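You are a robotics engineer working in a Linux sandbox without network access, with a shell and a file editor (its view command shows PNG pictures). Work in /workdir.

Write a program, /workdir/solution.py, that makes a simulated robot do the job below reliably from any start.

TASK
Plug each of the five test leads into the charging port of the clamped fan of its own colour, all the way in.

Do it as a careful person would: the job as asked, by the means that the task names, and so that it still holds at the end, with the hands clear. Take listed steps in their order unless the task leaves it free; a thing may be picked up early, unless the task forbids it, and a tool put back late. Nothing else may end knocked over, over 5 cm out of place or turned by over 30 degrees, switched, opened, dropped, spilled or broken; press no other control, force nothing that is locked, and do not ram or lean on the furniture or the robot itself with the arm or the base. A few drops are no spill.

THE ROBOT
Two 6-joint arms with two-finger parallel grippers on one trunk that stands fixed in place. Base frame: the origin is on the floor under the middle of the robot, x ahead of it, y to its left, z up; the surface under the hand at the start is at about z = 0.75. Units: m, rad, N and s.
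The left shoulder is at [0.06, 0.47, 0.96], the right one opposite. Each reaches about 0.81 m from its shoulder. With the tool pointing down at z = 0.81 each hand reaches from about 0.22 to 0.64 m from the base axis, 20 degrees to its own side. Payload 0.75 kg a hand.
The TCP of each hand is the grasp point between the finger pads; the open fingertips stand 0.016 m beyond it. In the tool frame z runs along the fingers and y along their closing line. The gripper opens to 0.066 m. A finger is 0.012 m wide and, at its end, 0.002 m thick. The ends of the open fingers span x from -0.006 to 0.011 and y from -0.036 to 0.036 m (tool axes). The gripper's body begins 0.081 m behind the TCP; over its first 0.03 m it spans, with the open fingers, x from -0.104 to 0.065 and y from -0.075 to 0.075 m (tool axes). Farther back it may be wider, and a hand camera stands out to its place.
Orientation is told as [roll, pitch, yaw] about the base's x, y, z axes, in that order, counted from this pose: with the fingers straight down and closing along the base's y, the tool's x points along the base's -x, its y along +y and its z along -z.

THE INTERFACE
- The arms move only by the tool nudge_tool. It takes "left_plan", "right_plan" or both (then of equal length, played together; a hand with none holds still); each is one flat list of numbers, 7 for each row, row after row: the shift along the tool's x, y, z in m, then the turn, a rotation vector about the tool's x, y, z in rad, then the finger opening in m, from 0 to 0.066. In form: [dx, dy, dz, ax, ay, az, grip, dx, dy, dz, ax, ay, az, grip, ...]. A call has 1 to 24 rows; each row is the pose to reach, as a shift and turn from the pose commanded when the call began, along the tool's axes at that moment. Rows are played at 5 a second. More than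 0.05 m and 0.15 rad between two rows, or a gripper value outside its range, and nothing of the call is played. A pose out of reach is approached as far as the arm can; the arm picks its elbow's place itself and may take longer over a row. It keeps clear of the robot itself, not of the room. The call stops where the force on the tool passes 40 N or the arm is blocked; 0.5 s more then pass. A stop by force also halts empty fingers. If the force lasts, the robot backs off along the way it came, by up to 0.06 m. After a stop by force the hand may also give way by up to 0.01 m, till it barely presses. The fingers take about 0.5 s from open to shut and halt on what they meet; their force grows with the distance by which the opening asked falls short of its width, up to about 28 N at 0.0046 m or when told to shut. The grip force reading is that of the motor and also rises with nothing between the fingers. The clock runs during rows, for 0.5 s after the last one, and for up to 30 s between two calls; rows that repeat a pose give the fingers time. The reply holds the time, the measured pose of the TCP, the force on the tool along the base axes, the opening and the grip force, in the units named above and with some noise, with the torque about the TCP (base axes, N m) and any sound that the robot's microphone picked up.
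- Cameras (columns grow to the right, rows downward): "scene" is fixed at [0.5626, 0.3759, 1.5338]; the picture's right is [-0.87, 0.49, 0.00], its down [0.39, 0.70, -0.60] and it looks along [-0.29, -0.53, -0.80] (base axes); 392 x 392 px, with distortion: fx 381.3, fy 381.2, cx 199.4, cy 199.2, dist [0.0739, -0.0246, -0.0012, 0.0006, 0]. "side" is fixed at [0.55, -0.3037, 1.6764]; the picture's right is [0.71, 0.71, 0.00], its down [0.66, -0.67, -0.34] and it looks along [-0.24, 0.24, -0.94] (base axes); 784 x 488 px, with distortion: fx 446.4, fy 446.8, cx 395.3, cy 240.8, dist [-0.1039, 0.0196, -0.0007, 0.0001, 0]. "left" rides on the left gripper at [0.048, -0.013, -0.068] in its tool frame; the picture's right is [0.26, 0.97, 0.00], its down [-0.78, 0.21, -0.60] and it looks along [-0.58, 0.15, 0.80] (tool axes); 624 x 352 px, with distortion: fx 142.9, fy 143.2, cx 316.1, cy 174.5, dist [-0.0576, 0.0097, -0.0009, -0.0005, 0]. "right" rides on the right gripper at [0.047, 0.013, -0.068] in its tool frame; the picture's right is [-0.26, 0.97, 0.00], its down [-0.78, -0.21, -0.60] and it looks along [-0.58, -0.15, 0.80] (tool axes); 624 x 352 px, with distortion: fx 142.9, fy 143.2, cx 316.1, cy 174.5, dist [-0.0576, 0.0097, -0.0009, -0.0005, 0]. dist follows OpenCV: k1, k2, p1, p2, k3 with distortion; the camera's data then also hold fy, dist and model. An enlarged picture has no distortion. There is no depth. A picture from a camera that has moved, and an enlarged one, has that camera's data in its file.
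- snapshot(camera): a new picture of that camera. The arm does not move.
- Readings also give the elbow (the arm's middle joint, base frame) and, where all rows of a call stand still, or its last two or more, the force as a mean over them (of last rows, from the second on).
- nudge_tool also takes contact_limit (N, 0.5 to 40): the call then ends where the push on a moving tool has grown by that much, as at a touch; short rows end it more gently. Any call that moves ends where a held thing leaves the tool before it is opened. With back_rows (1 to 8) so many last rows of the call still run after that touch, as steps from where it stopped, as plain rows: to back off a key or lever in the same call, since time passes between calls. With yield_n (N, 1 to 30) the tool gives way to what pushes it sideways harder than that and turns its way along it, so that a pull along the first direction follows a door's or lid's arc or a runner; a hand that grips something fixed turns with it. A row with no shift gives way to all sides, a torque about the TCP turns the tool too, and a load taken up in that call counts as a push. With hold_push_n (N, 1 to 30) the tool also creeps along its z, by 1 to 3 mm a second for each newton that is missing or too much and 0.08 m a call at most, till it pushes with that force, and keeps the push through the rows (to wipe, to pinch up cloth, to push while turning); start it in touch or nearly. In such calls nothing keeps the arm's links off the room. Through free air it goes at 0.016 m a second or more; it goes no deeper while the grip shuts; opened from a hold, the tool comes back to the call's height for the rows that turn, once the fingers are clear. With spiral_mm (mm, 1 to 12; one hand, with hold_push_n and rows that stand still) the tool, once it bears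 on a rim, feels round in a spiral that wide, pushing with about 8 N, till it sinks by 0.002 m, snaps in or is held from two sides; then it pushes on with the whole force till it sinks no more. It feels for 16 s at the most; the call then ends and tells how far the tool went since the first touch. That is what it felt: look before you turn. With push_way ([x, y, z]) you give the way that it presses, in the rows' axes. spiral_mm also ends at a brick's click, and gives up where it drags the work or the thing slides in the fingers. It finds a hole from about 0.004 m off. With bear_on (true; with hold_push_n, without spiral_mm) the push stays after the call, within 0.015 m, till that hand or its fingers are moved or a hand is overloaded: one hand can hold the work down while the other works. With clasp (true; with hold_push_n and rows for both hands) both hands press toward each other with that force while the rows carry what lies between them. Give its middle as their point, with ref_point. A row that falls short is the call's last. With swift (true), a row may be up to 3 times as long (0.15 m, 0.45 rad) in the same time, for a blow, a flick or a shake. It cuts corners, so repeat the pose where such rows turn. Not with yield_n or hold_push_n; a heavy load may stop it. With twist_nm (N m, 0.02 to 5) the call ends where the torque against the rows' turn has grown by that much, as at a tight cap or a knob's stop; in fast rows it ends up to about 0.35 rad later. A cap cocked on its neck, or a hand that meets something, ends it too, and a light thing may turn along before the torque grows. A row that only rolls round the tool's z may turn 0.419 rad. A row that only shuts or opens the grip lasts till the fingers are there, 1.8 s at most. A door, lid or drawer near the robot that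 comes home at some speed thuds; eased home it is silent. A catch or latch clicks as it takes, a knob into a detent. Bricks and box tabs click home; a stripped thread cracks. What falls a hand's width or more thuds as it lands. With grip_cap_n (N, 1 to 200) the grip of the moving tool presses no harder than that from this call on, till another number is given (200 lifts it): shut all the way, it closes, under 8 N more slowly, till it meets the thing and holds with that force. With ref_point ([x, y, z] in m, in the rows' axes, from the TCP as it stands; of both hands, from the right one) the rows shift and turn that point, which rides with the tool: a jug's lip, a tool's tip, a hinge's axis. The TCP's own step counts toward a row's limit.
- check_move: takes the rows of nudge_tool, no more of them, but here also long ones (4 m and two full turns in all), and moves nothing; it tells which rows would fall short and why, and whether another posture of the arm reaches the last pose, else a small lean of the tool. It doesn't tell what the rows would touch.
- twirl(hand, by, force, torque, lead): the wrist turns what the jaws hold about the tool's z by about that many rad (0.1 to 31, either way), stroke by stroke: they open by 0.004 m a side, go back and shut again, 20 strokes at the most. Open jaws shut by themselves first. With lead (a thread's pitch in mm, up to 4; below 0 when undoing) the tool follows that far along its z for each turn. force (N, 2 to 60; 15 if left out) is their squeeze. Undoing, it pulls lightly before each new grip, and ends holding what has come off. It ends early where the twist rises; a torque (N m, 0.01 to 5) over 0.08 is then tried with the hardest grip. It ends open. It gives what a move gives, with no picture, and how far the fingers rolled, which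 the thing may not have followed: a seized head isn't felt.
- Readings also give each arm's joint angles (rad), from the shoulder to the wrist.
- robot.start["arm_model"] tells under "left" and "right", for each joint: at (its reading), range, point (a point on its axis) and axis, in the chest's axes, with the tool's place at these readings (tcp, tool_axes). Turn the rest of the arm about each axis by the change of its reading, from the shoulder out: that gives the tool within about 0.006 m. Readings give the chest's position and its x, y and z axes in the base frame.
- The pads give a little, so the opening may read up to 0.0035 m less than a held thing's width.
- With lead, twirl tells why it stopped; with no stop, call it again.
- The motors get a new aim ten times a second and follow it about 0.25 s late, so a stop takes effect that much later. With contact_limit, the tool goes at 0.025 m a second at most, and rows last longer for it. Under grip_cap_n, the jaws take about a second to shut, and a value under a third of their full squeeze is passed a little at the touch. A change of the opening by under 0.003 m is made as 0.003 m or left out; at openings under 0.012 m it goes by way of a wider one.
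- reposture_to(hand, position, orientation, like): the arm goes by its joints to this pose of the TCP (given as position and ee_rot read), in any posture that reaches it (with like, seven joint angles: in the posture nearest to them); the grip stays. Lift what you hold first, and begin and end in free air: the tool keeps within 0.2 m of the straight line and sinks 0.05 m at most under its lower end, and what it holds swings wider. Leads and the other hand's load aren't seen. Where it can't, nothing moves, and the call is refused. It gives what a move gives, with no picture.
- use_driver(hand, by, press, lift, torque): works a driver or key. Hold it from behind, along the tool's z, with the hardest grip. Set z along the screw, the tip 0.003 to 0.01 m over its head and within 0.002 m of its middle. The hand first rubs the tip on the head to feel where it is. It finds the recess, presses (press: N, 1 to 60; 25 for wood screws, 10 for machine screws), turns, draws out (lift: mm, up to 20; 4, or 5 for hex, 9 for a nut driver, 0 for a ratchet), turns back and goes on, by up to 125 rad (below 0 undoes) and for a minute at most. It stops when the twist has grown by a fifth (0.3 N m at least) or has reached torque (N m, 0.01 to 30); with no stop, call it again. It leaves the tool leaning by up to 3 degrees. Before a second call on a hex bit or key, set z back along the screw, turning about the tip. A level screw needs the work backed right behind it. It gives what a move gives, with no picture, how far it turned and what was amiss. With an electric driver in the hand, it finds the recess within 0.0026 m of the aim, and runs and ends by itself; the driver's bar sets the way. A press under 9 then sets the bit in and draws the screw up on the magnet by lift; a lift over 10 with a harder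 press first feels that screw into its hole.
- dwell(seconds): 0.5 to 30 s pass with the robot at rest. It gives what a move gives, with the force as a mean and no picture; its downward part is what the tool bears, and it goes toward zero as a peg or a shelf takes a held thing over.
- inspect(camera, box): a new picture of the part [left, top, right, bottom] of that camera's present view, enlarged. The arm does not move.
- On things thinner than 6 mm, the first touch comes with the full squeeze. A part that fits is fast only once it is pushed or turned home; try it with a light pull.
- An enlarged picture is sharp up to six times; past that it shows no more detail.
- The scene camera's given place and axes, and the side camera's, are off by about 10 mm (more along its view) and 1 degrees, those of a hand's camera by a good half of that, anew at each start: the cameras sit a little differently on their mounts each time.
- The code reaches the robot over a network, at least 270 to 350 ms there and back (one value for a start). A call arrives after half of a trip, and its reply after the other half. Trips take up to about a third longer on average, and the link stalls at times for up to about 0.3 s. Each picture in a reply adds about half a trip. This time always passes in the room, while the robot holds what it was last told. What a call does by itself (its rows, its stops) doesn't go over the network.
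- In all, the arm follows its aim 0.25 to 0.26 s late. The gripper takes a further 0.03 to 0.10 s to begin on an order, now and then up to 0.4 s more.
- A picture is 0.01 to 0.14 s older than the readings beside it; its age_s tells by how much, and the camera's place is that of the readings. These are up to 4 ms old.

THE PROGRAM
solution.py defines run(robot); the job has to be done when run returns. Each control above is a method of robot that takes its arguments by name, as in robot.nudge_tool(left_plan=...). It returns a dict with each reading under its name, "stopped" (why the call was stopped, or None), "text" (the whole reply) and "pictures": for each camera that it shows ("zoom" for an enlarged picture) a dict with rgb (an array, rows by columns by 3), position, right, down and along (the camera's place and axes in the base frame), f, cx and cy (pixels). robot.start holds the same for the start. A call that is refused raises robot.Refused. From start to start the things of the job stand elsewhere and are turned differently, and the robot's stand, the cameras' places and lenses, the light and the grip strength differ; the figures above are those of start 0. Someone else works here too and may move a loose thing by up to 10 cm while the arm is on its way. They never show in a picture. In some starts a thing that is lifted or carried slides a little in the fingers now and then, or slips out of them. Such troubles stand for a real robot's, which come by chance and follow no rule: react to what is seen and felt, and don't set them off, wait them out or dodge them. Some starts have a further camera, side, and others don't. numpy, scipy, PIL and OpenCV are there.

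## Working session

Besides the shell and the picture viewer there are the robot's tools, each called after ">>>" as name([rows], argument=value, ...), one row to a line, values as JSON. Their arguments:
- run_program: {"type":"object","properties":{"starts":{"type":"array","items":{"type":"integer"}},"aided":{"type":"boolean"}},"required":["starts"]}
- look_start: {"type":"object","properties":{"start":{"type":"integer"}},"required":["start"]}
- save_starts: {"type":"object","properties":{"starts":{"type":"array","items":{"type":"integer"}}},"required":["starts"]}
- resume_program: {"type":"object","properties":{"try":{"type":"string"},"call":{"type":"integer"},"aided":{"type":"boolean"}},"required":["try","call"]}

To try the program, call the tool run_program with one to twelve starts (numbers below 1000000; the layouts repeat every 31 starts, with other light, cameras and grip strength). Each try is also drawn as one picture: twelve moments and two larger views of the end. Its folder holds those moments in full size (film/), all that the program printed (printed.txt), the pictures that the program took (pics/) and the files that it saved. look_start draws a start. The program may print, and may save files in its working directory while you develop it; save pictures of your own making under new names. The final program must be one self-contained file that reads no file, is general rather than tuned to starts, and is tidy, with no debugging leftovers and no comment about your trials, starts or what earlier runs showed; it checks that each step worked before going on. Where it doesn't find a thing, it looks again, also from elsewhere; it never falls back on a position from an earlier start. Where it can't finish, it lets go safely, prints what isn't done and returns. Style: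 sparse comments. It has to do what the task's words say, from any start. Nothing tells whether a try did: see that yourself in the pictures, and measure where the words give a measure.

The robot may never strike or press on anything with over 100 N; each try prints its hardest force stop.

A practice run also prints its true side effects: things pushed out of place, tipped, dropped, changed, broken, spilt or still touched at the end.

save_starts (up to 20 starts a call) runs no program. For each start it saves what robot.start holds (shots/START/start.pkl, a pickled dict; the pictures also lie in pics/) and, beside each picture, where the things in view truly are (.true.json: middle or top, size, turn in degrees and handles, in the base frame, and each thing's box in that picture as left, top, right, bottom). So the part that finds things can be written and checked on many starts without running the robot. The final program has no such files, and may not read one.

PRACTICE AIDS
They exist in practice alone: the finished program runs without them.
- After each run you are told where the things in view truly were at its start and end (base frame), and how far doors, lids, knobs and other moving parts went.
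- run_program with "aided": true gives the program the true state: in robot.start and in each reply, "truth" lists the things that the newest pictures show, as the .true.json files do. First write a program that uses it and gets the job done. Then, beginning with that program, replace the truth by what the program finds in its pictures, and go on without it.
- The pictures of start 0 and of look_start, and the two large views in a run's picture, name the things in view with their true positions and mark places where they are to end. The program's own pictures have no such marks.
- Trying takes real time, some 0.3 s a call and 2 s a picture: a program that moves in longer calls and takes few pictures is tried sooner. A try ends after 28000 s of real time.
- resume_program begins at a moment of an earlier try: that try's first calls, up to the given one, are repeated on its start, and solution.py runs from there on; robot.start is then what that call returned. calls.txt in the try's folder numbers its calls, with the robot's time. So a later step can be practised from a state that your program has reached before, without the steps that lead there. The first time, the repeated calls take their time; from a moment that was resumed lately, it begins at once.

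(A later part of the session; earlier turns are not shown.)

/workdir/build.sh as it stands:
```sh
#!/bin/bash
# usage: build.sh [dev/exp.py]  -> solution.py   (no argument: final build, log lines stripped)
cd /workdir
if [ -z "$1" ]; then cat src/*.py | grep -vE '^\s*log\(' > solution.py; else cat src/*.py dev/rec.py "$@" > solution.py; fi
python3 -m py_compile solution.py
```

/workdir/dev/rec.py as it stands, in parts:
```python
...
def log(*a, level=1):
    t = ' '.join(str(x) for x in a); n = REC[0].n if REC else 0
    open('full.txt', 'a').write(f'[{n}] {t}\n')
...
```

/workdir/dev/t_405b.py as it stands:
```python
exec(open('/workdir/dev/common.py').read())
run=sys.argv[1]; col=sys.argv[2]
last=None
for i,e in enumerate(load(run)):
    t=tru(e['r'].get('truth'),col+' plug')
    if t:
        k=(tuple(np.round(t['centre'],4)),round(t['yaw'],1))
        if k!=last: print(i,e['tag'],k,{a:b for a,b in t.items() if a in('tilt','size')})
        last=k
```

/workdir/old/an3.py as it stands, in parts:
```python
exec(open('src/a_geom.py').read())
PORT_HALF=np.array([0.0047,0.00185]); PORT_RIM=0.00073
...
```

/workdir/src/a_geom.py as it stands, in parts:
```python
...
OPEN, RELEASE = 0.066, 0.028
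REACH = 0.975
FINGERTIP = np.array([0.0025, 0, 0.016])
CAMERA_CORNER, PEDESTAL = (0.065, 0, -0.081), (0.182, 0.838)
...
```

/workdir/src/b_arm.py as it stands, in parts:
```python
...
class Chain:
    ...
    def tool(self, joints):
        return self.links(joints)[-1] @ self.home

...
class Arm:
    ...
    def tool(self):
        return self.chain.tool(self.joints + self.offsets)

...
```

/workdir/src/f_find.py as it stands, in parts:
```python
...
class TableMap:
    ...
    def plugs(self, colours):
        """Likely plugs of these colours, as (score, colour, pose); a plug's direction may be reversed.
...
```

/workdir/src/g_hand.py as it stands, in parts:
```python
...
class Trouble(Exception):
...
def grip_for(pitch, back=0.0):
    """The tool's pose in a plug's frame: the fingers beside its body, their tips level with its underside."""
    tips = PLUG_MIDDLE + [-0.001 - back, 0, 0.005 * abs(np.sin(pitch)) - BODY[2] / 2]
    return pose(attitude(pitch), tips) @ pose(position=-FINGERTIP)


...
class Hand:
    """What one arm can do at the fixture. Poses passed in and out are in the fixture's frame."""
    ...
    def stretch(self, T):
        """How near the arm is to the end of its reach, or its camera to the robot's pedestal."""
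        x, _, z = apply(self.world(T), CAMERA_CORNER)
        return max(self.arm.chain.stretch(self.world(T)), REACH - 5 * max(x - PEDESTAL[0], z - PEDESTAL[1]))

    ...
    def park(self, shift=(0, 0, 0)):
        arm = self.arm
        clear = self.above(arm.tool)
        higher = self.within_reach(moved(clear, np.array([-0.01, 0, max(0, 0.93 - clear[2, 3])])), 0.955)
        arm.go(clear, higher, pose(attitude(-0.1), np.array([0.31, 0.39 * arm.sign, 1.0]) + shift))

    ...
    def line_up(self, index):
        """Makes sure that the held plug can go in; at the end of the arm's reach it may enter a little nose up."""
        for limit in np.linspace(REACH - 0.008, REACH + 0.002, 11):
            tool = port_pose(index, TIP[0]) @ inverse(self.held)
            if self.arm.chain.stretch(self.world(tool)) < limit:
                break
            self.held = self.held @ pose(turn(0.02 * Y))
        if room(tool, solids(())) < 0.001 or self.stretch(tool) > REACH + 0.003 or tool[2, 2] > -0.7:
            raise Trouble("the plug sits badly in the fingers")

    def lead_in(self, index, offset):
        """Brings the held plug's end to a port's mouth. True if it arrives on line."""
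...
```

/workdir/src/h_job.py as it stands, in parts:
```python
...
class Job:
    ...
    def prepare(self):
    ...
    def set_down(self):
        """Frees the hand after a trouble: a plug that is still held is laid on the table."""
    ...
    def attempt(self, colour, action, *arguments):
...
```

```bash
cd /workdir && ./brief.sh 058 | cut -c1-600; grep -h eased runs/058_*/full.txt; grep -n -B3 -A25 "badly" runs/057_start563/full.txt | head -90 | cut -c1-170
```

```text
== 058_start501
F[(1.0)] left 8/8 F[(1.0)] right 8/8 
63:yellow r0.53 in sightFalse[0.1-0.4] L0.94 P(0,2,1 w11.2) H0.95 H0.99 
  100 ! steer  stopped in row 2 (right hand): the force on the tool passed its limit at 40 N (the readings are from 
 FAIL(4.7,0.5,0.6) OK(6.2,0.6,0.8) Sye0.76/-1.6
== 058_start540
F[(1.0), (0.96)] left 7/7 F[(1.0)] right 7/7 
66:yellow r0.53 in L0.9 P(1,1,1 w11.2) H0.73 H0.83 OK(6.6,0.1,-0.3) Sye0.86/1.1
== 058_start548
F[(1.0)] left 8/8 F[(1.0)] right 8/8 
62:yellow r0.47 in L0.94 P(-0,2,1 w11.3) H0.95 H0.89 OK(6.6,0.1,-0.2) Sye0.88/-0.9
== 058_start553
F[(1.0)] left 8/8 F[(1.0)] right 8/8 
63:yellow r0.53 in L0.94 P(-0,1,1 w11.3) H0.8 H0.91 OK(7.3,-0.5,-0.0) Sye0.94/-0.0
== 058_start563
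F[(1.0)] left 8/8 F[(1.0)] right 8/8 
63:yellow r0.53 in sightFalse[0.1-0.5] L0.95 P(-0,0,1 w11.0) H0.89 H0.91 OK(5.5,0.0,0.6) Sye0.93/-0.7
== 058_start579
F[(0.94)] left 8/8 F[(1.0)] right 7/7 
62:yellow r0.47 in L0.88 P(1,0,1 w11.2) H0.86 H0.88 FAIL(-0.0,0.8,-1.0) H0.68 FAIL(-0.9,0.6,-1.5) H0.88[dx-0 dz1 p-131] OK(5.5,-0.1,0.3) Sye0.9/-0.5
== 058_start594
F[(0.97)] left 8/8 F[(1.0)] right 7/7 
61:yellow r0.41 in L0.96 P(0,-0,1 w11.2) H0.84 H0.91 OK(6.0,0.1,0.5) Sye0.78/-1.1
== 058_start625
F[(0.99)] left 8/8 F[(1.0)] right 8/8 
62:yellow r0.47 in L0.97 P(-0,1,1 w11.2) H0.85 H0.88 OK(6.0,0.1,1.3) Sye0.81/-1.2
[80] eased 0.14 0.971
[83] eased 0.0 0.965
[79] eased 0.1 0.97
[80] eased 0.04 0.967
[80] eased 0.08 0.968
[79] eased 0.1 0.971
[97] eased 0.08 0.97
[113] eased 0.12 0.973
[78] eased 0.12 0.971
[79] eased 0.14 0.973
174-[279] pick [-0.  -0.7  0.6] 0.0114
175-[281] held 0.88 [ -0.8  -0.5   0.9  -8.3 -29.4 -13.7] 0.0114
176-[284] held 0.85 [   1.1    0.4    0.6    7.9 -113.6   13.2] 0.011
177:[284] TROUBLE yellow the plug sits badly in the fingers
178-[288]   0.0 [-0.2 -0.1  7.9] [  2.  -4.   3. -17.   1.  14.]
179-[289]   0.0 [1.1 2.2 5.4] [  2.  -3.   3. -12.   5.  11.]
180-[290]   0.0 [0.6 0.6 2.2] [ 1. -3.  4. -8.  4.  7.]
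181-[296]   seen yellow 1.0 [ -60.  -217.5] 0.2
182-[296] plan yellow
183-[296] TAKE yellow right pitch 0.65 to [6.5 0.  0. ]
184-[299] sight True [-0.4 -0.2]
185-[302] lying 0.94 [ -55.  -213.4    3.1] [0.62 0.   0.09]
186-[304]   0.0 [-8.1 -2.3 12.3] [-1. -3.  4. -7.  3. -1.]
187-[305]   0.0 [-6.5 -2.3  9. ] [  0.  -3.   6. -14.   6.   8.]
188-[306]   0.0 [-2.9  0.2  7.1] [ 1. -3.  8. -5.  5. -0.]
189-[307]   0.0 [-3.8 -1.   2.4] [ 0. -4.  7. -5.  6.  1.]
190-[308]   0.0 [-1.8 -0.9  0.8] [ 0. -4.  5. -1.  7. -3.]
191-[309] pick [-1.  -1.3  0.9] 0.0129
192-[312]   0.0 [-0.9  0.9 11. ] [ 2. -4.  7. -4.  1. -0.]
193-[313]   0.0 [-0.9  2.1  8. ] [ 2. -2.  6.  3.  5. -8.]
194-[314]   0.0 [-1.1 -1.3  1.9] [ 2. -3.  6. -8.  6.  0.]
195-[315]   0.0 [0.4 0.8 3.7] [ 2. -4.  7. -5.  7.  1.]
196-[316] pick [1.1 3.2 4.1] 0.011
197-[318] held 0.8 [  1.9   0.2  -0.8  31.5 -24.4   9.6] 0.011
198-[321] held 0.94 [-0.3  0.   0.3 22.  -3.5 -0.7] 0.011
199:[321] TROUBLE yellow the plug sits badly in the fingers
200-[325]   0.0 [-0.6  0.   7.5] [ 1. -4.  7. -8.  2.  8.]
201-[326]   0.0 [-0.2  0.1  3.2] [ 0. -5.  7. -6.  2.  4.]
202-[327]   0.0 [0.3 0.5 2.2] [ 0. -5.  8. -6.  1.  2.]
203-[333]   seen yellow 1.0 [ -61.5 -219. ] 0.2
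204-[333] plan yellow
205-[333] TAKE yellow right pitch 0.65 to [6.5 0.  0. ]
206-[336] sight True [ 0.5 -0. ]
207-[339] lying 0.94 [ -56.8 -214.7    3.3] [0.66 0.01 0.13]
208-[339] plan yellow
209-[339] TAKE yellow right pitch 0.55 to [6.5 0.  0. ]
210-[342] sight True [0.6 1.6]
211-[344]    ! travel right hand out of reach, approached as far as the arm can: row 4 (row 4: joint 6 at its end (1 is at the shoulder); short by 0.019 m and 0.017 rad)
212-[345]    ! travel right hand out of reach, approached as far as the arm can: row 1 (row 1: joint 6 at its end (1 is at the shoulder); short by 0.031 m and 0.017 rad)
213-[346]    ! travel right hand out of reach, approached as far as the arm can: row 1 (row 1: joint 6 at its end (1 is at the shoulder); short by 0.013 m and 0.017 rad)
214-[347]    ! travel right hand out of reach, approached as far as the arm can: row 1 (row 1: joint 6 at its end (1 is at the shoulder); short by 0.033 m and 0.035 rad)
215-[348] lying 0.93 [ -57.2 -214.8    4. ] [0.65 0.02 0.12]
216-[349]    ! grasp right hand out of reach, approached as far as the arm can: row 2 (row 2: joint 6 at its end (1 is at the shoulder); short by 0.009 m and 0.017 rad)
217-[350]    ! grasp right hand out of reach, approached as far as the arm can: row 1 (row 1: joint 6 at its end (1 is at the shoulder); short by 0.01 m and 0.017 rad)
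218-[351]    ! grasp right hand out of reach, approached as far as the arm can: row 1 (row 1: joint 6 at its end (1 is at the shoulder); short by 0.014 m and 0.035 rad)
219-[352]    ! grasp right hand out of reach, approached as far as the arm can: row 1 (row 1: joint 6 at its end (1 is at the shoulder); short by 0.019 m and 0.035 rad)
220-[353]    ! grasp right hand out of reach, approached as far as the arm can: row 1 (row 1: joint 6 at its end (1 is at the shoulder); short by 0.023 m and 0.035 rad)
221-[354]    ! steer right hand out of reach, approached as far as the arm can: row 2 (row 2: joint 6 at its end (1 is at the shoulder); short by 0.005 m and 0.017 rad)
222-[355]    ! steer right hand out of reach, approached as far as the arm can: row 1 (row 1: joint 6 at its end (1 is at the shoulder); short by 0.007 m and 0.017 rad)
223-[356]    ! steer right hand out of reach, approached as far as the arm can: row 1 (row 1: joint 6 at its end (1 is at the shoulder); short by 0.009 m and 0.017 rad)
224-[357]    ! steer right hand out of reach, approached as far as the arm can: row 1 (row 1: joint 6 at its end (1 is at the shoulder); short by 0.011 m and 0.035 rad)
--
268-[411] pick [-0.5  1.7  3.8] 0.0114
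269-[413] held 0.53 [ 0.4  0.6 -1.1 20.9 18.7  8.6] 0.0114
270-[416] held 0.61 [-0.4  0.1  0.2 34.  -0.6  0.9] 0.0114
271:[416] TROUBLE yellow the plug sits badly in the fingers
272-[420]   0.0 [1.1 0.5 8.4] [  4. -13.   5.  16.  -6. -14.]
273-[421]   0.0 [1.1 1.3 4.5] [  4. -13.   6.  19.  -4. -16.]
274-[422]   0.0 [-0.5 -0.1  1.5] [  4. -13.   6.  16.  -5. -14.]
275-[428]   seen yellow 1.0 [ -58.5 -217.5] 0.2
276-[428] plan yellow
277-[428] TAKE yellow right pitch 0.65 to [6.5 0.  0. ]
278-[431] sight True [ 0.3 -0.8]
279-[434] lying 0.94 [ -55.4 -214.3    2.6] [0.69 0.01 0.13]
280-[436]   0.0 [-7.7 -1.9 13.3] [  2. -13.   4.  23. -10. -17.]
281-[437]   0.0 [-5.8 -2.3 10.7] [  3. -12.   2.  42.  -7. -34.]
282-[438]   0.0 [-4.1 -1.3  6.8] [  4. -11.   3.  31.  -5. -26.]
283-[439]   0.0 [-1.6 -0.1  3.8] [  4. -12.   6.  22.  -4. -17.]
284-[440]   0.0 [-0.8 -0.8  1.7] [  5. -11.   5.  21.  -4. -15.]
285-[441] pick [-0.  -1.   2.2] 0.0133
286-[444]   0.0 [-0.1 -0.6 11.2] [  5. -12.   6.  17.  -7. -17.]
287-[445]   0.0 [0.3 1.5 7.6] [  4. -12.   7.  36.  -6. -35.]
288-[446]   0.0 [-2.2  1.1  3.3] [  2. -11.   6.  23.  -5. -23.]
289-[447]   0.0 [-0.3  0.2  3.7] [  2. -11.   6.  21.  -5. -19.]
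290-[448] pick [1.1 1.5 3.8] 0.0133
291-[451] TROUBLE yellow the fingers did not close on the plug
292-[454]   seen yellow 1.0 [ -58.5 -214.5] 0.2
293-[454] plan yellow
294-[454] TAKE yellow right pitch 0.65 to [6.5 0.  0. ]
295-[457] sight True [0.5 1.9]
296-[460] lying 0.85 [ -54.6 -212.4    2.7] [0.7  0.01 0.2 ]
```

```bash
cd /workdir && cp old/src_056/g_hand.py src/g_hand.py && python3 - <<'P'
from dev.ed import *
sub('a_geom.py', "REACH = 0.975\n", "REACH, UTMOST_REACH = 0.975, 0.994\n")
sub('g_hand.py', "or self.stretch(tool) > REACH + 0.003 or tool[2, 2] > -0.7:", "or self.stretch(tool) > UTMOST_REACH or tool[2, 2] > -0.7:")
sub('g_hand.py', """                    raise Trouble("the plug sits badly in the fingers")
""", """                    raise Trouble("the plug sits badly in the fingers")
                log('reach', round(self.stretch(tool), 3), round(np.arcsin(-tool[0, 2]), 2))
""")
P
cat > dev/e9.py <<'P'
# experiment: only the yellow plug, taken with too shallow a pitch so that the arm has to stretch further
def main(R):
    job = Job(R); job.prepare()
    n = int(abs(R.start['left_position'][0]) * 1e4) % 3
    short = (0.12, 0.17, 0.22)[n]
    log('SHORT', short)
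    best = Hand.best_grip
    def shallow(self, plugs, filled, steepest):
        cost, grip = best(self, plugs, filled, steepest)
        if grip is not None and len(plugs) == 2 and np.arcsin(grip[0, 2]) > 0.6 and plugs[0][2, 3] < -0.03: grip = grip_for(-0.65 + short)
        return cost, grip
    Hand.best_grip = shallow
    preview = Hand.preview
    Hand.preview = lambda self, index, grip: preview(self, index, grip_for(-0.65))
    for _ in range(3):
        if 'yellow' not in job.seated and 'yellow' in job.lying and not job.failures['yellow']: job.attempt('yellow', job.plug_in)
    job.set_down(); job.active.park(); print(short, job.seated)
P
diff -r old/src_056 src; ./build.sh dev/e9.py
```

```text
diff -r old/src_056/a_geom.py src/a_geom.py
24c24
< REACH = 0.975
---
> REACH, UTMOST_REACH = 0.975, 0.994
diff -r old/src_056/b_arm.py src/b_arm.py
23c23
<         """Whether this pose leaves the wrist's joints well within their ranges."""
---
>         """Whether this pose leaves the wrist bent its usual way and its joints well within their ranges."""
25c25,26
<         return np.all(((joints > self.ranges[:, 0] + 0.4) & (joints < self.ranges[:, 1] - 0.4))[3:])
---
>         inside = (joints > self.ranges[:, 0] + 0.3) & (joints < self.ranges[:, 1] - 0.3)
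>         return joints[4] > 0.1 and inside[3:].all()
diff -r old/src_056/g_hand.py src/g_hand.py
360c360
<                 if room(tool, solids(())) < 0.001 or self.stretch(tool) > REACH + 0.003 or tool[2, 2] > -0.7:
---
>                 if room(tool, solids(())) < 0.001 or self.stretch(tool) > UTMOST_REACH or tool[2, 2] > -0.7:
361a362
>                 log('reach', round(self.stretch(tool), 3), round(np.arcsin(-tool[0, 2]), 2))
```

>>> run_program(starts=[501,540,548,553,563,579,594,625], aided=true)

```text
start 501: the program ran to its end; ended at 173 s after 107 calls; force stops 0; side effects: none; picture: runs/059_start501/film.png
truly, at the start (base frame, m): black test lead middle [0.398, 0.222, 0.753]; black plug middle [0.384, 0.189, 0.754], turned -91.0 degrees; pink test lead middle [0.4, 0.162, 0.753]; pink plug middle [0.386, 0.141, 0.754], turned -95.0 degrees; white test lead middle [0.398, 0.066, 0.753]; white plug middle [0.385, 0.033, 0.754], turned -94.0 degrees; blue test lead middle [0.401, -0.006, 0.753]; blue plug middle [0.394, -0.029, 0.754], turned -90.0 degrees; yellow test lead middle [0.412, -0.113, 0.753]; yellow plug middle [0.434, -0.142, 0.754], turned -83.0 degrees
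truly, at the end (base frame, m): black test lead middle [0.398, 0.222, 0.753]; black plug middle [0.384, 0.189, 0.754], turned -91.0 degrees; pink test lead middle [0.4, 0.162, 0.753]; pink plug middle [0.386, 0.141, 0.754], turned -95.0 degrees; white test lead middle [0.398, 0.066, 0.753]; white plug middle [0.385, 0.033, 0.754], turned -94.0 degrees; blue test lead middle [0.401, -0.006, 0.753]; blue plug middle [0.394, -0.029, 0.754], turned -90.0 degrees; yellow test lead middle [0.438, -0.011, 0.774]; yellow plug middle [0.441, 0.05, 0.817], turned -90.0 degrees
0.12 {'yellow'}

start 540: the program ran to its end; ended at 192 s after 122 calls; force stops 0; side effects: none; picture: runs/059_start540/film.png
truly, at the start (base frame, m): black test lead middle [0.408, 0.235, 0.753]; black plug middle [0.421, 0.211, 0.754], turned -94.0 degrees; pink test lead middle [0.4, 0.156, 0.753]; pink plug middle [0.389, 0.132, 0.754], turned -94.0 degrees; white test lead middle [0.4, 0.061, 0.753]; white plug middle [0.393, 0.029, 0.754], turned -90.0 degrees; blue test lead middle [0.415, 0.0, 0.753]; blue plug middle [0.438, -0.016, 0.754], turned -95.0 degrees; yellow test lead middle [0.4, -0.101, 0.753]; yellow plug middle [0.396, -0.133, 0.754], turned -88.0 degrees
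truly, at the end (base frame, m): black test lead middle [0.408, 0.235, 0.753]; black plug middle [0.421, 0.211, 0.754], turned -94.0 degrees; pink test lead middle [0.4, 0.156, 0.753]; pink plug middle [0.389, 0.132, 0.754], turned -94.0 degrees; white test lead middle [0.4, 0.061, 0.753]; white plug middle [0.393, 0.029, 0.754], turned -90.0 degrees; blue test lead middle [0.415, 0.0, 0.753]; blue plug middle [0.438, -0.016, 0.754], turned -95.0 degrees; yellow test lead middle [0.444, -0.007, 0.778]; yellow plug middle [0.441, 0.05, 0.817], turned -90.0 degrees
0.12 {'yellow'}

start 548: the program ran to its end; ended at 163 s after 102 calls; force stops 0; side effects: none; picture: runs/059_start548/film.png
truly, at the start (base frame, m): black test lead middle [0.411, 0.232, 0.753]; black plug middle [0.429, 0.211, 0.754], turned -89.0 degrees; pink test lead middle [0.401, 0.152, 0.753]; pink plug middle [0.398, 0.129, 0.754], turned -89.0 degrees; white test lead middle [0.398, 0.055, 0.753]; white plug middle [0.384, 0.018, 0.754], turned -90.0 degrees; blue test lead middle [0.412, -0.029, 0.753]; blue plug middle [0.434, -0.067, 0.754], turned -95.0 degrees; yellow test lead middle [0.402, -0.106, 0.753]; yellow plug middle [0.401, -0.148, 0.754], turned -97.0 degrees
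truly, at the end (base frame, m): black test lead middle [0.411, 0.232, 0.753]; black plug middle [0.429, 0.211, 0.754], turned -89.0 degrees; pink test lead middle [0.401, 0.152, 0.753]; pink plug middle [0.398, 0.129, 0.754], turned -89.0 degrees; white test lead middle [0.398, 0.055, 0.753]; white plug middle [0.384, 0.018, 0.754], turned -90.0 degrees; blue test lead middle [0.412, -0.029, 0.753]; blue plug middle [0.434, -0.067, 0.754], turned -95.0 degrees; yellow test lead middle [0.442, -0.008, 0.777]; yellow plug middle [0.441, 0.05, 0.817], turned -90.0 degrees
0.17 {'yellow'}

start 553: the program ran to its end; ended at 164 s after 104 calls; force stops 0; side effects: none; picture: runs/059_start553/film.png
truly, at the start (base frame, m): black test lead middle [0.416, 0.236, 0.753]; black plug middle [0.441, 0.218, 0.754], turned -87.0 degrees; pink test lead middle [0.398, 0.161, 0.753]; pink plug middle [0.377, 0.139, 0.754], turned -95.0 degrees; white test lead middle [0.411, 0.057, 0.753]; white plug middle [0.433, 0.034, 0.754], turned -82.0 degrees; blue test lead middle [0.407, -0.007, 0.753]; blue plug middle [0.419, -0.034, 0.754], turned -98.0 degrees; yellow test lead middle [0.407, -0.088, 0.753]; yellow plug middle [0.418, -0.108, 0.754], turned -88.0 degrees
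truly, at the end (base frame, m): black test lead middle [0.416, 0.236, 0.753]; black plug middle [0.441, 0.218, 0.754], turned -87.0 degrees; pink test lead middle [0.398, 0.161, 0.753]; pink plug middle [0.377, 0.139, 0.754], turned -95.0 degrees; white test lead middle [0.411, 0.057, 0.753]; white plug middle [0.433, 0.034, 0.754], turned -82.0 degrees; blue test lead middle [0.407, -0.007, 0.753]; blue plug middle [0.419, -0.034, 0.754], turned -98.0 degrees; yellow test lead middle [0.439, -0.01, 0.775]; yellow plug middle [0.441, 0.05, 0.817], turned -90.0 degrees
0.12 {'yellow'}

start 563: the program ran to its end; ended at 176 s after 106 calls; force stops 0; side effects: none; picture: runs/059_start563/film.png
truly, at the start (base frame, m): black test lead middle [0.398, 0.222, 0.753]; black plug middle [0.384, 0.189, 0.754], turned -91.0 degrees; pink test lead middle [0.4, 0.162, 0.753]; pink plug middle [0.386, 0.141, 0.754], turned -95.0 degrees; white test lead middle [0.398, 0.066, 0.753]; white plug middle [0.385, 0.033, 0.754], turned -94.0 degrees; blue test lead middle [0.401, -0.006, 0.753]; blue plug middle [0.394, -0.029, 0.754], turned -90.0 degrees; yellow test lead middle [0.412, -0.113, 0.753]; yellow plug middle [0.434, -0.142, 0.754], turned -83.0 degrees
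truly, at the end (base frame, m): black test lead middle [0.398, 0.222, 0.753]; black plug middle [0.384, 0.189, 0.754], turned -91.0 degrees; pink test lead middle [0.4, 0.162, 0.753]; pink plug middle [0.386, 0.141, 0.754], turned -95.0 degrees; white test lead middle [0.398, 0.066, 0.753]; white plug middle [0.385, 0.033, 0.754], turned -94.0 degrees; blue test lead middle [0.401, -0.006, 0.753]; blue plug middle [0.394, -0.029, 0.754], turned -90.0 degrees; yellow test lead middle [0.438, -0.011, 0.774]; yellow plug middle [0.441, 0.05, 0.817], turned -90.0 degrees
0.12 {'yellow'}

start 579: the program ran to its end; ended at 183 s after 119 calls; force stops 0; side effects: none; picture: runs/059_start579/film.png
truly, at the start (base frame, m): black test lead middle [0.411, 0.232, 0.753]; black plug middle [0.429, 0.211, 0.754], turned -89.0 degrees; pink test lead middle [0.401, 0.152, 0.753]; pink plug middle [0.398, 0.129, 0.754], turned -89.0 degrees; white test lead middle [0.398, 0.055, 0.753]; white plug middle [0.384, 0.018, 0.754], turned -90.0 degrees; blue test lead middle [0.412, -0.029, 0.753]; blue plug middle [0.434, -0.067, 0.754], turned -95.0 degrees; yellow test lead middle [0.402, -0.106, 0.753]; yellow plug middle [0.401, -0.148, 0.754], turned -97.0 degrees
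truly, at the end (base frame, m): black test lead middle [0.411, 0.232, 0.753]; black plug middle [0.429, 0.211, 0.754], turned -89.0 degrees; pink test lead middle [0.401, 0.152, 0.753]; pink plug middle [0.398, 0.129, 0.754], turned -89.0 degrees; white test lead middle [0.398, 0.055, 0.753]; white plug middle [0.384, 0.018, 0.754], turned -90.0 degrees; blue test lead middle [0.412, -0.029, 0.753]; blue plug middle [0.434, -0.067, 0.754], turned -95.0 degrees; yellow test lead middle [0.442, -0.008, 0.777]; yellow plug middle [0.441, 0.05, 0.817], turned -90.0 degrees
0.17 {'yellow'}

start 594: the program ran to its end; ended at 153 s after 101 calls; force stops 0; side effects: none; picture: runs/059_start594/film.png
truly, at the start (base frame, m): black test lead middle [0.398, 0.222, 0.753]; black plug middle [0.384, 0.189, 0.754], turned -91.0 degrees; pink test lead middle [0.4, 0.162, 0.753]; pink plug middle [0.386, 0.141, 0.754], turned -95.0 degrees; white test lead middle [0.398, 0.066, 0.753]; white plug middle [0.385, 0.033, 0.754], turned -94.0 degrees; blue test lead middle [0.401, -0.006, 0.753]; blue plug middle [0.394, -0.029, 0.754], turned -90.0 degrees; yellow test lead middle [0.412, -0.113, 0.753]; yellow plug middle [0.434, -0.142, 0.754], turned -83.0 degrees
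truly, at the end (base frame, m): black test lead middle [0.398, 0.222, 0.753]; black plug middle [0.384, 0.189, 0.754], turned -91.0 degrees; pink test lead middle [0.4, 0.162, 0.753]; pink plug middle [0.386, 0.141, 0.754], turned -95.0 degrees; white test lead middle [0.398, 0.066, 0.753]; white plug middle [0.385, 0.033, 0.754], turned -94.0 degrees; blue test lead middle [0.399, -0.011, 0.753]; blue plug middle [0.39, -0.041, 0.754], turned -94.0 degrees; yellow test lead middle [0.409, -0.055, 0.756]; yellow plug middle [0.397, -0.072, 0.757], turned -90.0 degrees
yellow lead: the plug sits badly in the fingers
0.22 set()

start 625: the program ran to its end; ended at 170 s after 103 calls; force stops 0; side effects: none; picture: runs/059_start625/film.png
truly, at the start (base frame, m): black test lead middle [0.398, 0.222, 0.753]; black plug middle [0.384, 0.189, 0.754], turned -91.0 degrees; pink test lead middle [0.4, 0.162, 0.753]; pink plug middle [0.386, 0.141, 0.754], turned -95.0 degrees; white test lead middle [0.398, 0.066, 0.753]; white plug middle [0.385, 0.033, 0.754], turned -94.0 degrees; blue test lead middle [0.401, -0.006, 0.753]; blue plug middle [0.394, -0.029, 0.754], turned -90.0 degrees; yellow test lead middle [0.412, -0.113, 0.753]; yellow plug middle [0.434, -0.142, 0.754], turned -83.0 degrees
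truly, at the end (base frame, m): black test lead middle [0.398, 0.222, 0.753]; black plug middle [0.384, 0.189, 0.754], turned -91.0 degrees; pink test lead middle [0.4, 0.162, 0.753]; pink plug middle [0.386, 0.141, 0.754], turned -95.0 degrees; white test lead middle [0.398, 0.066, 0.753]; white plug middle [0.385, 0.033, 0.754], turned -94.0 degrees; blue test lead middle [0.401, -0.006, 0.753]; blue plug middle [0.394, -0.029, 0.754], turned -90.0 degrees; yellow test lead middle [0.438, -0.011, 0.774]; yellow plug middle [0.441, 0.05, 0.817], turned -90.0 degrees
0.17 {'yellow'}
```

```bash
cd /workdir && ./brief.sh 059 | cut -c1-600; grep  reach runs/059_*/full.txt | cut -c1-150; for s in 501 540 548 553 563 579 625; do python3 dev/t_405b.py runs/059_start$s yellow | tail -1; done
```

```text
== 059_start501
F[(0.99)] left 9/9 F[(1.0)] right 8/8 
64:yellow r0.53 in L0.94 P(-0,0,1 w11.2) H0.92 H0.8 OK(5.6,-0.1,0.9) Sye0.9/1.1
== 059_start540
F[(1.0), (0.97)] left 7/7 F[(1.0)] right 7/7 
66:yellow r0.53 in L0.9 P(0,1,1 w11.2) H0.81 H0.87 FAIL(0.7,-4.3,-1.4) H0.61 OK(7.2,0.0,0.0) Sye0.9/0.9
== 059_start548
F[(0.99)] left 8/8 F[(1.0)] right 7/7 
61:yellow r0.48 in L0.97 P(-1,0,1 w11.3) H0.92 H0.92 OK(6.7,-0.4,-0.4) Sye0.92/0.6
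== 059_start553
F[(1.0)] left 8/8 F[(1.0)] right 8/8 
63:yellow r0.53 in L0.95 P(0,1,1 w11.3) H0.86 H0.89 OK(7.6,-0.1,-0.5) Sye0.93/0.4
== 059_start563
F[(1.0)] left 8/8 F[(1.0)] right 8/8 
63:yellow r0.53 in L0.99 P(-0,1,0 w11.0) H0.82 H0.9 OK(6.2,-0.2,0.6) Sye0.95/0.5
== 059_start579
F[(0.94)] left 8/8 F[(1.0)] right 7/7 
62:yellow r0.48 in sightFalse[-0.2-0.1] L0.89 P(0,-1,0 w11.2) H0.82 H0.83 FAIL(-0.9,0.4,0.3) H0.81 OK(6.2,-0.5,-0.6) Sye0.95/0.7
== 059_start594
F[(0.96)] left 8/8 F[(1.0)] right 7/7 
61:yellow r0.43 in sightFalse[-0.1-0.8] L0.98 P(0,1,1 w11.2) H0.85 H0.87 FAIL(-1.6,1.1,-0.9) H0.85 
  92 TROUBLE yellow the plug sits badly in the fingers
== 059_start625
F[(1.0)] left 8/8 F[(1.0)] right 8/8 
62:yellow r0.48 in sightFalse[-0.1-0.7] L0.94 P(0,-2,1 w11.2) H0.72 H0.88 OK(5.7,-0.6,-0.2) Sye0.94/-0.0
runs/059_start501/full.txt:[81] reach 0.993 -0.45
runs/059_start540/full.txt:[83] reach 0.963 -0.49
runs/059_start540/full.txt:[98] reach 0.961 -0.5
runs/059_start548/full.txt:[78] reach 0.982 -0.48
runs/059_start553/full.txt:[80] reach 0.972 -0.53
runs/059_start563/full.txt:[80] reach 0.984 -0.47
runs/059_start579/full.txt:[79] reach 0.99 -0.46
runs/059_start579/full.txt:[93] reach 0.984 -0.5
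runs/059_start594/full.txt:[78] reach 0.993 -0.43
runs/059_start625/full.txt:[79] reach 0.993 -0.44Traceback (most recent call last):
  File "/workdir/dev/t_405b.py", line 4, in <module>
    for i,e in enumerate(load(run)):
                         ~~~~^^^^^
  File "/workdir/show.py", line 3, in load
    def load(run): return pickle.load(open(f'/workdir/runs/{run}/log.pkl','rb'))
                                      ~~~~^^^^^^^^^^^^^^^^^^^^^^^^^^^^^^^^^^^^^
FileNotFoundError: [Errno 2] No such file or directory: '/workdir/runs/runs/059_start501/log.pkl'
Traceback (most recent call last):
  File "/workdir/dev/t_405b.py", line 4, in <module>
    for i,e in enumerate(load(run)):
                         ~~~~^^^^^
  File "/workdir/show.py", line 3, in load
    def load(run): return pickle.load(open(f'/workdir/runs/{run}/log.pkl','rb'))
                                      ~~~~^^^^^^^^^^^^^^^^^^^^^^^^^^^^^^^^^^^^^
FileNotFoundError: [Errno 2] No such file or directory: '/workdir/runs/runs/059_start540/log.pkl'
Traceback (most recent call last):
  File "/workdir/dev/t_405b.py", line 4, in <module>
    for i,e in enumerate(load(run)):
                         ~~~~^^^^^
  File "/workdir/show.py", line 3, in load
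    def load(run): return pickle.load(open(f'/workdir/runs/{run}/log.pkl','rb'))
                                      ~~~~^^^^^^^^^^^^^^^^^^^^^^^^^^^^^^^^^^^^^
FileNotFoundError: [Errno 2] No such file or directory: '/workdir/runs/runs/059_start548/log.pkl'
Traceback (most recent call last):
  File "/workdir/dev/t_405b.py", line 4, in <module>
    for i,e in enumerate(load(run)):
                         ~~~~^^^^^
  File "/workdir/show.py", line 3, in load
    def load(run): return pickle.load(open(f'/workdir/runs/{run}/log.pkl','rb'))
                                      ~~~~^^^^^^^^^^^^^^^^^^^^^^^^^^^^^^^^^^^^^
FileNotFoundError: [Errno 2] No such file or directory: '/workdir/runs/runs/059_start553/log.pkl'
Traceback (most recent call last):
  File "/workdir/dev/t_405b.py", line 4, in <module>
    for i,e in enumerate(load(run)):
                         ~~~~^^^^^
  File "/workdir/show.py", line 3, in load
    def load(run): return pickle.load(open(f'/workdir/runs/{run}/log.pkl','rb'))
                                      ~~~~^^^^^^^^^^^^^^^^^^^^^^^^^^^^^^^^^^^^^
FileNotFoundError: [Errno 2] No such file or directory: '/workdir/runs/runs/059_start563/log.pkl'
Traceback (most recent call last):
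  File "/workdir/dev/t_405b.py", line 4, in <module>
    for i,e in enumerate(load(run)):
                         ~~~~^^^^^
  File "/workdir/show.py", line 3, in load
    def load(run): return pickle.load(open(f'/workdir/runs/{run}/log.pkl','rb'))
                                      ~~~~^^^^^^^^^^^^^^^^^^^^^^^^^^^^^^^^^^^^^
FileNotFoundError: [Errno 2] No such file or directory: '/workdir/runs/runs/059_start579/log.pkl'
Traceback (most recent call last):
  File "/workdir/dev/t_405b.py", line 4, in <module>
    for i,e in enumerate(load(run)):
                         ~~~~^^^^^
  File "/workdir/show.py", line 3, in load
    def load(run): return pickle.load(open(f'/workdir/runs/{run}/log.pkl','rb'))
                                      ~~~~^^^^^^^^^^^^^^^^^^^^^^^^^^^^^^^^^^^^^
FileNotFoundError: [Errno 2] No such file or directory: '/workdir/runs/runs/059_start625/log.pkl'
```

```bash
cd /workdir && for s in 501 540 548 553 563 579 625; do python3 dev/t_405b.py 059_start$s yellow | tail -1; done; cat dev/main.py; cat dev/drop.py | head -60
```

```text
101 set_grip ((np.float64(0.441), np.float64(0.05), np.float64(0.817)), -90.0) {'size': [0.012, 0.008, 0.038], 'tilt': 89}
113 steer ((np.float64(0.441), np.float64(0.05), np.float64(0.817)), -90.0) {'size': [0.012, 0.008, 0.038], 'tilt': 89}
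92 steer ((np.float64(0.441), np.float64(0.05), np.float64(0.817)), -90.0) {'size': [0.012, 0.008, 0.038], 'tilt': 89}
95 steer ((np.float64(0.441), np.float64(0.05), np.float64(0.817)), -90.0) {'size': [0.012, 0.008, 0.038], 'tilt': 89}
100 set_grip ((np.float64(0.441), np.float64(0.05), np.float64(0.817)), -90.0) {'size': [0.012, 0.008, 0.038], 'tilt': 88}
109 steer ((np.float64(0.441), np.float64(0.05), np.float64(0.817)), -90.0) {'size': [0.012, 0.008, 0.038], 'tilt': 90}
97 set_grip ((np.float64(0.441), np.float64(0.05), np.float64(0.817)), -90.0) {'size': [0.012, 0.008, 0.038], 'tilt': 89}
def main(R):
    final_run(R)
_carry = Hand.carry
PLANS = [
 [('blue', 'port', 0), ('pink', 'over', .5)],
 [('white', 'port', 0), ('yellow', 'over', .45)],
 [('black', 'port', 0), ('yellow', 'over', .8)],
 [('pink', 'port', 0), ('yellow', 'port', 0)],
 [('pink', 'over', .8), ('yellow', 'over', .25)],
 [('pink', 'over', .25), ('yellow', 'over', .62)],
]
TODO = []
def _dropping(self, *plugs):
    for k, (colour, phase, f) in enumerate(TODO):
        if colour != self.colour or abs(plugs[-1][2, 3]) > .001 or sys._getframe(1).f_code.co_name != 'bring': continue
        if phase == 'over' and len(plugs) == 4:
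            mid = pose(position=plugs[1][:3, 3] * (1 - f) + f * plugs[2][:3, 3]); _carry(self, *plugs[:2], mid)
        elif phase == 'port': _carry(self, *plugs)
        else: continue
        del TODO[k]; log('TROUBLE injected drop', colour, phase, f)
        self.arm.set_grip(0.02); self.arm.set_grip(0.0)
        raise Trouble('the hand was stopped while carrying')
    _carry(self, *plugs)
def main(R):
    k = PICK[round(R.start['left_position'][0], 4)] if 0 else int(abs(R.start['left_position'][0] * 1e4 + R.start['right_position'][1] * 1e4)) % 6
    TODO[:] = PLANS[k]; Hand.carry = _dropping; print('plan', k)
    final_run(R)
```

```bash
cd /workdir && sed -i "/log('reach'/d" src/g_hand.py && python3 - <<'P'
from dev.ed import *
sub('g_hand.py', """                    raise Trouble("the plug sits badly in the fingers")
""", """                    raise Trouble("the plug sits badly in the fingers")
                log('reach', round(self.stretch(tool), 3), round(np.arcsin(-tool[0, 2]), 2), level=2)
""")
P
./build.sh dev/main.py; python3 -c "
for s in range(620,720):
    if s%31 in (5,13,21,26): print(s,s%31,end='; ')"
```

```text
625 5; 633 13; 641 21; 646 26; 656 5; 664 13; 672 21; 677 26; 687 5; 695 13; 703 21; 708 26; 718 5; 
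```

>>> run_program(starts=[563,501,656,687,633,664,641,672,646,677], aided=true)

```text
start 563: the program ran to its end; ended at 526 s after 326 calls; force stops 0; side effects: none; picture: runs/060_start563/film.png
truly, at the start (base frame, m): black test lead middle [0.398, 0.222, 0.753]; black plug middle [0.384, 0.189, 0.754], turned -91.0 degrees; pink test lead middle [0.4, 0.162, 0.753]; pink plug middle [0.386, 0.141, 0.754], turned -95.0 degrees; white test lead middle [0.398, 0.066, 0.753]; white plug middle [0.385, 0.033, 0.754], turned -94.0 degrees; blue test lead middle [0.401, -0.006, 0.753]; blue plug middle [0.394, -0.029, 0.754], turned -90.0 degrees; yellow test lead middle [0.412, -0.113, 0.753]; yellow plug middle [0.434, -0.142, 0.754], turned -83.0 degrees
truly, at the end (base frame, m): black test lead middle [0.421, 0.185, 0.79]; black plug middle [0.441, 0.13, 0.817], turned -90.0 degrees; pink test lead middle [0.43, 0.2, 0.784]; pink plug middle [0.441, 0.21, 0.817], turned -90.0 degrees; white test lead middle [0.42, 0.025, 0.787]; white plug middle [0.441, -0.03, 0.817], turned -90.0 degrees; blue test lead middle [0.421, -0.056, 0.791]; blue plug middle [0.441, -0.11, 0.817], turned -90.0 degrees; yellow test lead middle [0.441, -0.008, 0.773]; yellow plug middle [0.441, 0.05, 0.817], turned -90.0 degrees
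All five leads are plugged in.

start 501: the program ran to its end; ended at 520 s after 330 calls; force stops 0; side effects: none; picture: runs/060_start501/film.png
truly, at the start (base frame, m): black test lead middle [0.398, 0.222, 0.753]; black plug middle [0.384, 0.189, 0.754], turned -91.0 degrees; pink test lead middle [0.4, 0.162, 0.753]; pink plug middle [0.386, 0.141, 0.754], turned -95.0 degrees; white test lead middle [0.398, 0.066, 0.753]; white plug middle [0.385, 0.033, 0.754], turned -94.0 degrees; blue test lead middle [0.401, -0.006, 0.753]; blue plug middle [0.394, -0.029, 0.754], turned -90.0 degrees; yellow test lead middle [0.412, -0.113, 0.753]; yellow plug middle [0.434, -0.142, 0.754], turned -83.0 degrees
truly, at the end (base frame, m): black test lead middle [0.421, 0.185, 0.791]; black plug middle [0.441, 0.13, 0.817], turned -90.0 degrees; pink test lead middle [0.43, 0.2, 0.785]; pink plug middle [0.441, 0.21, 0.817], turned -90.0 degrees; white test lead middle [0.42, 0.025, 0.787]; white plug middle [0.441, -0.03, 0.817], turned -90.0 degrees; blue test lead middle [0.421, -0.056, 0.79]; blue plug middle [0.441, -0.11, 0.817], turned -90.0 degrees; yellow test lead middle [0.441, -0.008, 0.773]; yellow plug middle [0.441, 0.05, 0.817], turned -90.0 degrees
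All five leads are plugged in.

start 656: the program ran to its end; ended at 520 s after 331 calls; force stops 0; side effects: none; picture: runs/060_start656/film.png
truly, at the start (base frame, m): black test lead middle [0.398, 0.222, 0.753]; black plug middle [0.384, 0.189, 0.754], turned -91.0 degrees; pink test lead middle [0.4, 0.162, 0.753]; pink plug middle [0.386, 0.141, 0.754], turned -95.0 degrees; white test lead middle [0.398, 0.066, 0.753]; white plug middle [0.385, 0.033, 0.754], turned -94.0 degrees; blue test lead middle [0.401, -0.006, 0.753]; blue plug middle [0.394, -0.029, 0.754], turned -90.0 degrees; yellow test lead middle [0.412, -0.113, 0.753]; yellow plug middle [0.434, -0.142, 0.754], turned -83.0 degrees
truly, at the end (base frame, m): black test lead middle [0.421, 0.185, 0.791]; black plug middle [0.441, 0.13, 0.817], turned -90.0 degrees; pink test lead middle [0.43, 0.199, 0.786]; pink plug middle [0.441, 0.21, 0.818], turned -90.0 degrees; white test lead middle [0.42, 0.024, 0.787]; white plug middle [0.441, -0.03, 0.817], turned -90.0 degrees; blue test lead middle [0.421, -0.056, 0.791]; blue plug middle [0.441, -0.11, 0.817], turned -90.0 degrees; yellow test lead middle [0.442, -0.008, 0.773]; yellow plug middle [0.441, 0.05, 0.817], turned -90.0 degrees
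All five leads are plugged in.

start 687: the program ran to its end; ended at 492 s after 326 calls; force stops 0; side effects: none; picture: runs/060_start687/film.png
truly, at the start (base frame, m): black test lead middle [0.398, 0.222, 0.753]; black plug middle [0.384, 0.189, 0.754], turned -91.0 degrees; pink test lead middle [0.4, 0.162, 0.753]; pink plug middle [0.386, 0.141, 0.754], turned -95.0 degrees; white test lead middle [0.398, 0.066, 0.753]; white plug middle [0.385, 0.033, 0.754], turned -94.0 degrees; blue test lead middle [0.401, -0.006, 0.753]; blue plug middle [0.394, -0.029, 0.754], turned -90.0 degrees; yellow test lead middle [0.412, -0.113, 0.753]; yellow plug middle [0.434, -0.142, 0.754], turned -83.0 degrees
truly, at the end (base frame, m): black test lead middle [0.421, 0.185, 0.791]; black plug middle [0.441, 0.13, 0.817], turned -90.0 degrees; pink test lead middle [0.43, 0.2, 0.785]; pink plug middle [0.441, 0.21, 0.817], turned -90.0 degrees; white test lead middle [0.42, 0.025, 0.787]; white plug middle [0.441, -0.03, 0.817], turned -90.0 degrees; blue test lead middle [0.421, -0.056, 0.789]; blue plug middle [0.441, -0.11, 0.817], turned -90.0 degrees; yellow test lead middle [0.442, -0.007, 0.771]; yellow plug middle [0.441, 0.05, 0.816], turned -90.0 degrees
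All five leads are plugged in.

start 633: the program ran to its end; ended at 517 s after 327 calls; force stops 0; side effects: none; picture: runs/060_start633/film.png
truly, at the start (base frame, m): black test lead middle [0.408, 0.235, 0.753]; black plug middle [0.421, 0.211, 0.754], turned -94.0 degrees; pink test lead middle [0.4, 0.156, 0.753]; pink plug middle [0.389, 0.132, 0.754], turned -94.0 degrees; white test lead middle [0.4, 0.061, 0.753]; white plug middle [0.393, 0.029, 0.754], turned -90.0 degrees; blue test lead middle [0.415, 0.0, 0.753]; blue plug middle [0.438, -0.016, 0.754], turned -95.0 degrees; yellow test lead middle [0.4, -0.101, 0.753]; yellow plug middle [0.396, -0.133, 0.754], turned -88.0 degrees
truly, at the end (base frame, m): black test lead middle [0.42, 0.183, 0.788]; black plug middle [0.441, 0.13, 0.817], turned -90.0 degrees; pink test lead middle [0.43, 0.2, 0.784]; pink plug middle [0.441, 0.21, 0.817], turned -90.0 degrees; white test lead middle [0.421, 0.024, 0.788]; white plug middle [0.441, -0.03, 0.817], turned -90.0 degrees; blue test lead middle [0.419, -0.056, 0.786]; blue plug middle [0.441, -0.11, 0.817], turned -90.0 degrees; yellow test lead middle [0.44, -0.01, 0.775]; yellow plug middle [0.441, 0.05, 0.817], turned -90.0 degrees
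All five leads are plugged in.

start 664: the program ran to its end; ended at 532 s after 327 calls; force stops 0; side effects: none; picture: runs/060_start664/film.png
truly, at the start (base frame, m): black test lead middle [0.408, 0.235, 0.753]; black plug middle [0.421, 0.211, 0.754], turned -94.0 degrees; pink test lead middle [0.4, 0.156, 0.753]; pink plug middle [0.389, 0.132, 0.754], turned -94.0 degrees; white test lead middle [0.4, 0.061, 0.753]; white plug middle [0.393, 0.029, 0.754], turned -90.0 degrees; blue test lead middle [0.415, 0.0, 0.753]; blue plug middle [0.438, -0.016, 0.754], turned -95.0 degrees; yellow test lead middle [0.4, -0.101, 0.753]; yellow plug middle [0.396, -0.133, 0.754], turned -88.0 degrees
truly, at the end (base frame, m): black test lead middle [0.42, 0.183, 0.788]; black plug middle [0.441, 0.13, 0.817], turned -90.0 degrees; pink test lead middle [0.43, 0.201, 0.784]; pink plug middle [0.441, 0.21, 0.817], turned -90.0 degrees; white test lead middle [0.421, 0.024, 0.788]; white plug middle [0.441, -0.03, 0.817], turned -90.0 degrees; blue test lead middle [0.419, -0.056, 0.786]; blue plug middle [0.441, -0.11, 0.817], turned -90.0 degrees; yellow test lead middle [0.44, -0.009, 0.775]; yellow plug middle [0.441, 0.05, 0.817], turned -90.0 degrees
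All five leads are plugged in.

start 641: the program ran to its end; ended at 524 s after 325 calls; force stops 0; side effects: none; picture: runs/060_start641/film.png
truly, at the start (base frame, m): black test lead middle [0.411, 0.232, 0.753]; black plug middle [0.429, 0.211, 0.754], turned -89.0 degrees; pink test lead middle [0.401, 0.152, 0.753]; pink plug middle [0.398, 0.129, 0.754], turned -89.0 degrees; white test lead middle [0.398, 0.055, 0.753]; white plug middle [0.384, 0.018, 0.754], turned -90.0 degrees; blue test lead middle [0.412, -0.029, 0.753]; blue plug middle [0.434, -0.067, 0.754], turned -95.0 degrees; yellow test lead middle [0.402, -0.106, 0.753]; yellow plug middle [0.401, -0.148, 0.754], turned -97.0 degrees
truly, at the end (base frame, m): black test lead middle [0.42, 0.184, 0.788]; black plug middle [0.441, 0.13, 0.817], turned -90.0 degrees; pink test lead middle [0.43, 0.201, 0.783]; pink plug middle [0.441, 0.21, 0.817], turned -90.0 degrees; white test lead middle [0.421, 0.025, 0.788]; white plug middle [0.441, -0.03, 0.817], turned -90.0 degrees; blue test lead middle [0.419, -0.056, 0.786]; blue plug middle [0.441, -0.11, 0.817], turned -90.0 degrees; yellow test lead middle [0.44, -0.01, 0.774]; yellow plug middle [0.441, 0.05, 0.817], turned -90.0 degrees
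All five leads are plugged in.

start 672: the program ran to its end; ended at 508 s after 319 calls; force stops 0; side effects: none; picture: runs/060_start672/film.png
truly, at the start (base frame, m): black test lead middle [0.411, 0.232, 0.753]; black plug middle [0.429, 0.211, 0.754], turned -89.0 degrees; pink test lead middle [0.401, 0.152, 0.753]; pink plug middle [0.398, 0.129, 0.754], turned -89.0 degrees; white test lead middle [0.398, 0.055, 0.753]; white plug middle [0.384, 0.018, 0.754], turned -90.0 degrees; blue test lead middle [0.412, -0.029, 0.753]; blue plug middle [0.434, -0.067, 0.754], turned -95.0 degrees; yellow test lead middle [0.402, -0.106, 0.753]; yellow plug middle [0.401, -0.148, 0.754], turned -97.0 degrees
truly, at the end (base frame, m): black test lead middle [0.42, 0.184, 0.788]; black plug middle [0.441, 0.13, 0.817], turned -90.0 degrees; pink test lead middle [0.43, 0.201, 0.783]; pink plug middle [0.441, 0.21, 0.817], turned -90.0 degrees; white test lead middle [0.421, 0.025, 0.787]; white plug middle [0.441, -0.03, 0.817], turned -90.0 degrees; blue test lead middle [0.419, -0.056, 0.786]; blue plug middle [0.441, -0.11, 0.817], turned -90.0 degrees; yellow test lead middle [0.439, -0.01, 0.774]; yellow plug middle [0.441, 0.05, 0.817], turned -90.0 degrees
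All five leads are plugged in.

start 646: the program ran to its end; ended at 504 s after 323 calls; force stops 0; side effects: none; picture: runs/060_start646/film.png
truly, at the start (base frame, m): black test lead middle [0.416, 0.236, 0.753]; black plug middle [0.441, 0.218, 0.754], turned -87.0 degrees; pink test lead middle [0.398, 0.161, 0.753]; pink plug middle [0.377, 0.139, 0.754], turned -95.0 degrees; white test lead middle [0.411, 0.057, 0.753]; white plug middle [0.433, 0.034, 0.754], turned -82.0 degrees; blue test lead middle [0.407, -0.007, 0.753]; blue plug middle [0.419, -0.034, 0.754], turned -98.0 degrees; yellow test lead middle [0.407, -0.088, 0.753]; yellow plug middle [0.418, -0.108, 0.754], turned -88.0 degrees
truly, at the end (base frame, m): black test lead middle [0.419, 0.185, 0.787]; black plug middle [0.441, 0.13, 0.817], turned -90.0 degrees; pink test lead middle [0.431, 0.201, 0.784]; pink plug middle [0.441, 0.21, 0.817], turned -90.0 degrees; white test lead middle [0.419, 0.024, 0.786]; white plug middle [0.441, -0.03, 0.817], turned -90.0 degrees; blue test lead middle [0.42, -0.057, 0.789]; blue plug middle [0.441, -0.11, 0.817], turned -91.0 degrees; yellow test lead middle [0.441, -0.009, 0.774]; yellow plug middle [0.441, 0.05, 0.817], turned -90.0 degrees
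All five leads are plugged in.

start 677: the program ran to its end; ended at 523 s after 326 calls; force stops 0; side effects: none; picture: runs/060_start677/film.png
truly, at the start (base frame, m): black test lead middle [0.416, 0.236, 0.753]; black plug middle [0.441, 0.218, 0.754], turned -87.0 degrees; pink test lead middle [0.398, 0.161, 0.753]; pink plug middle [0.377, 0.139, 0.754], turned -95.0 degrees; white test lead middle [0.411, 0.057, 0.753]; white plug middle [0.433, 0.034, 0.754], turned -82.0 degrees; blue test lead middle [0.407, -0.007, 0.753]; blue plug middle [0.419, -0.034, 0.754], turned -98.0 degrees; yellow test lead middle [0.407, -0.088, 0.753]; yellow plug middle [0.418, -0.108, 0.754], turned -88.0 degrees
truly, at the end (base frame, m): black test lead middle [0.419, 0.185, 0.787]; black plug middle [0.441, 0.13, 0.817], turned -90.0 degrees; pink test lead middle [0.431, 0.201, 0.783]; pink plug middle [0.441, 0.21, 0.817], turned -90.0 degrees; white test lead middle [0.419, 0.024, 0.785]; white plug middle [0.441, -0.03, 0.817], turned -90.0 degrees; blue test lead middle [0.42, -0.057, 0.787]; blue plug middle [0.441, -0.11, 0.817], turned -90.0 degrees; yellow test lead middle [0.441, -0.009, 0.773]; yellow plug middle [0.441, 0.05, 0.817], turned -90.0 degrees
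All five leads are plugged in.
```

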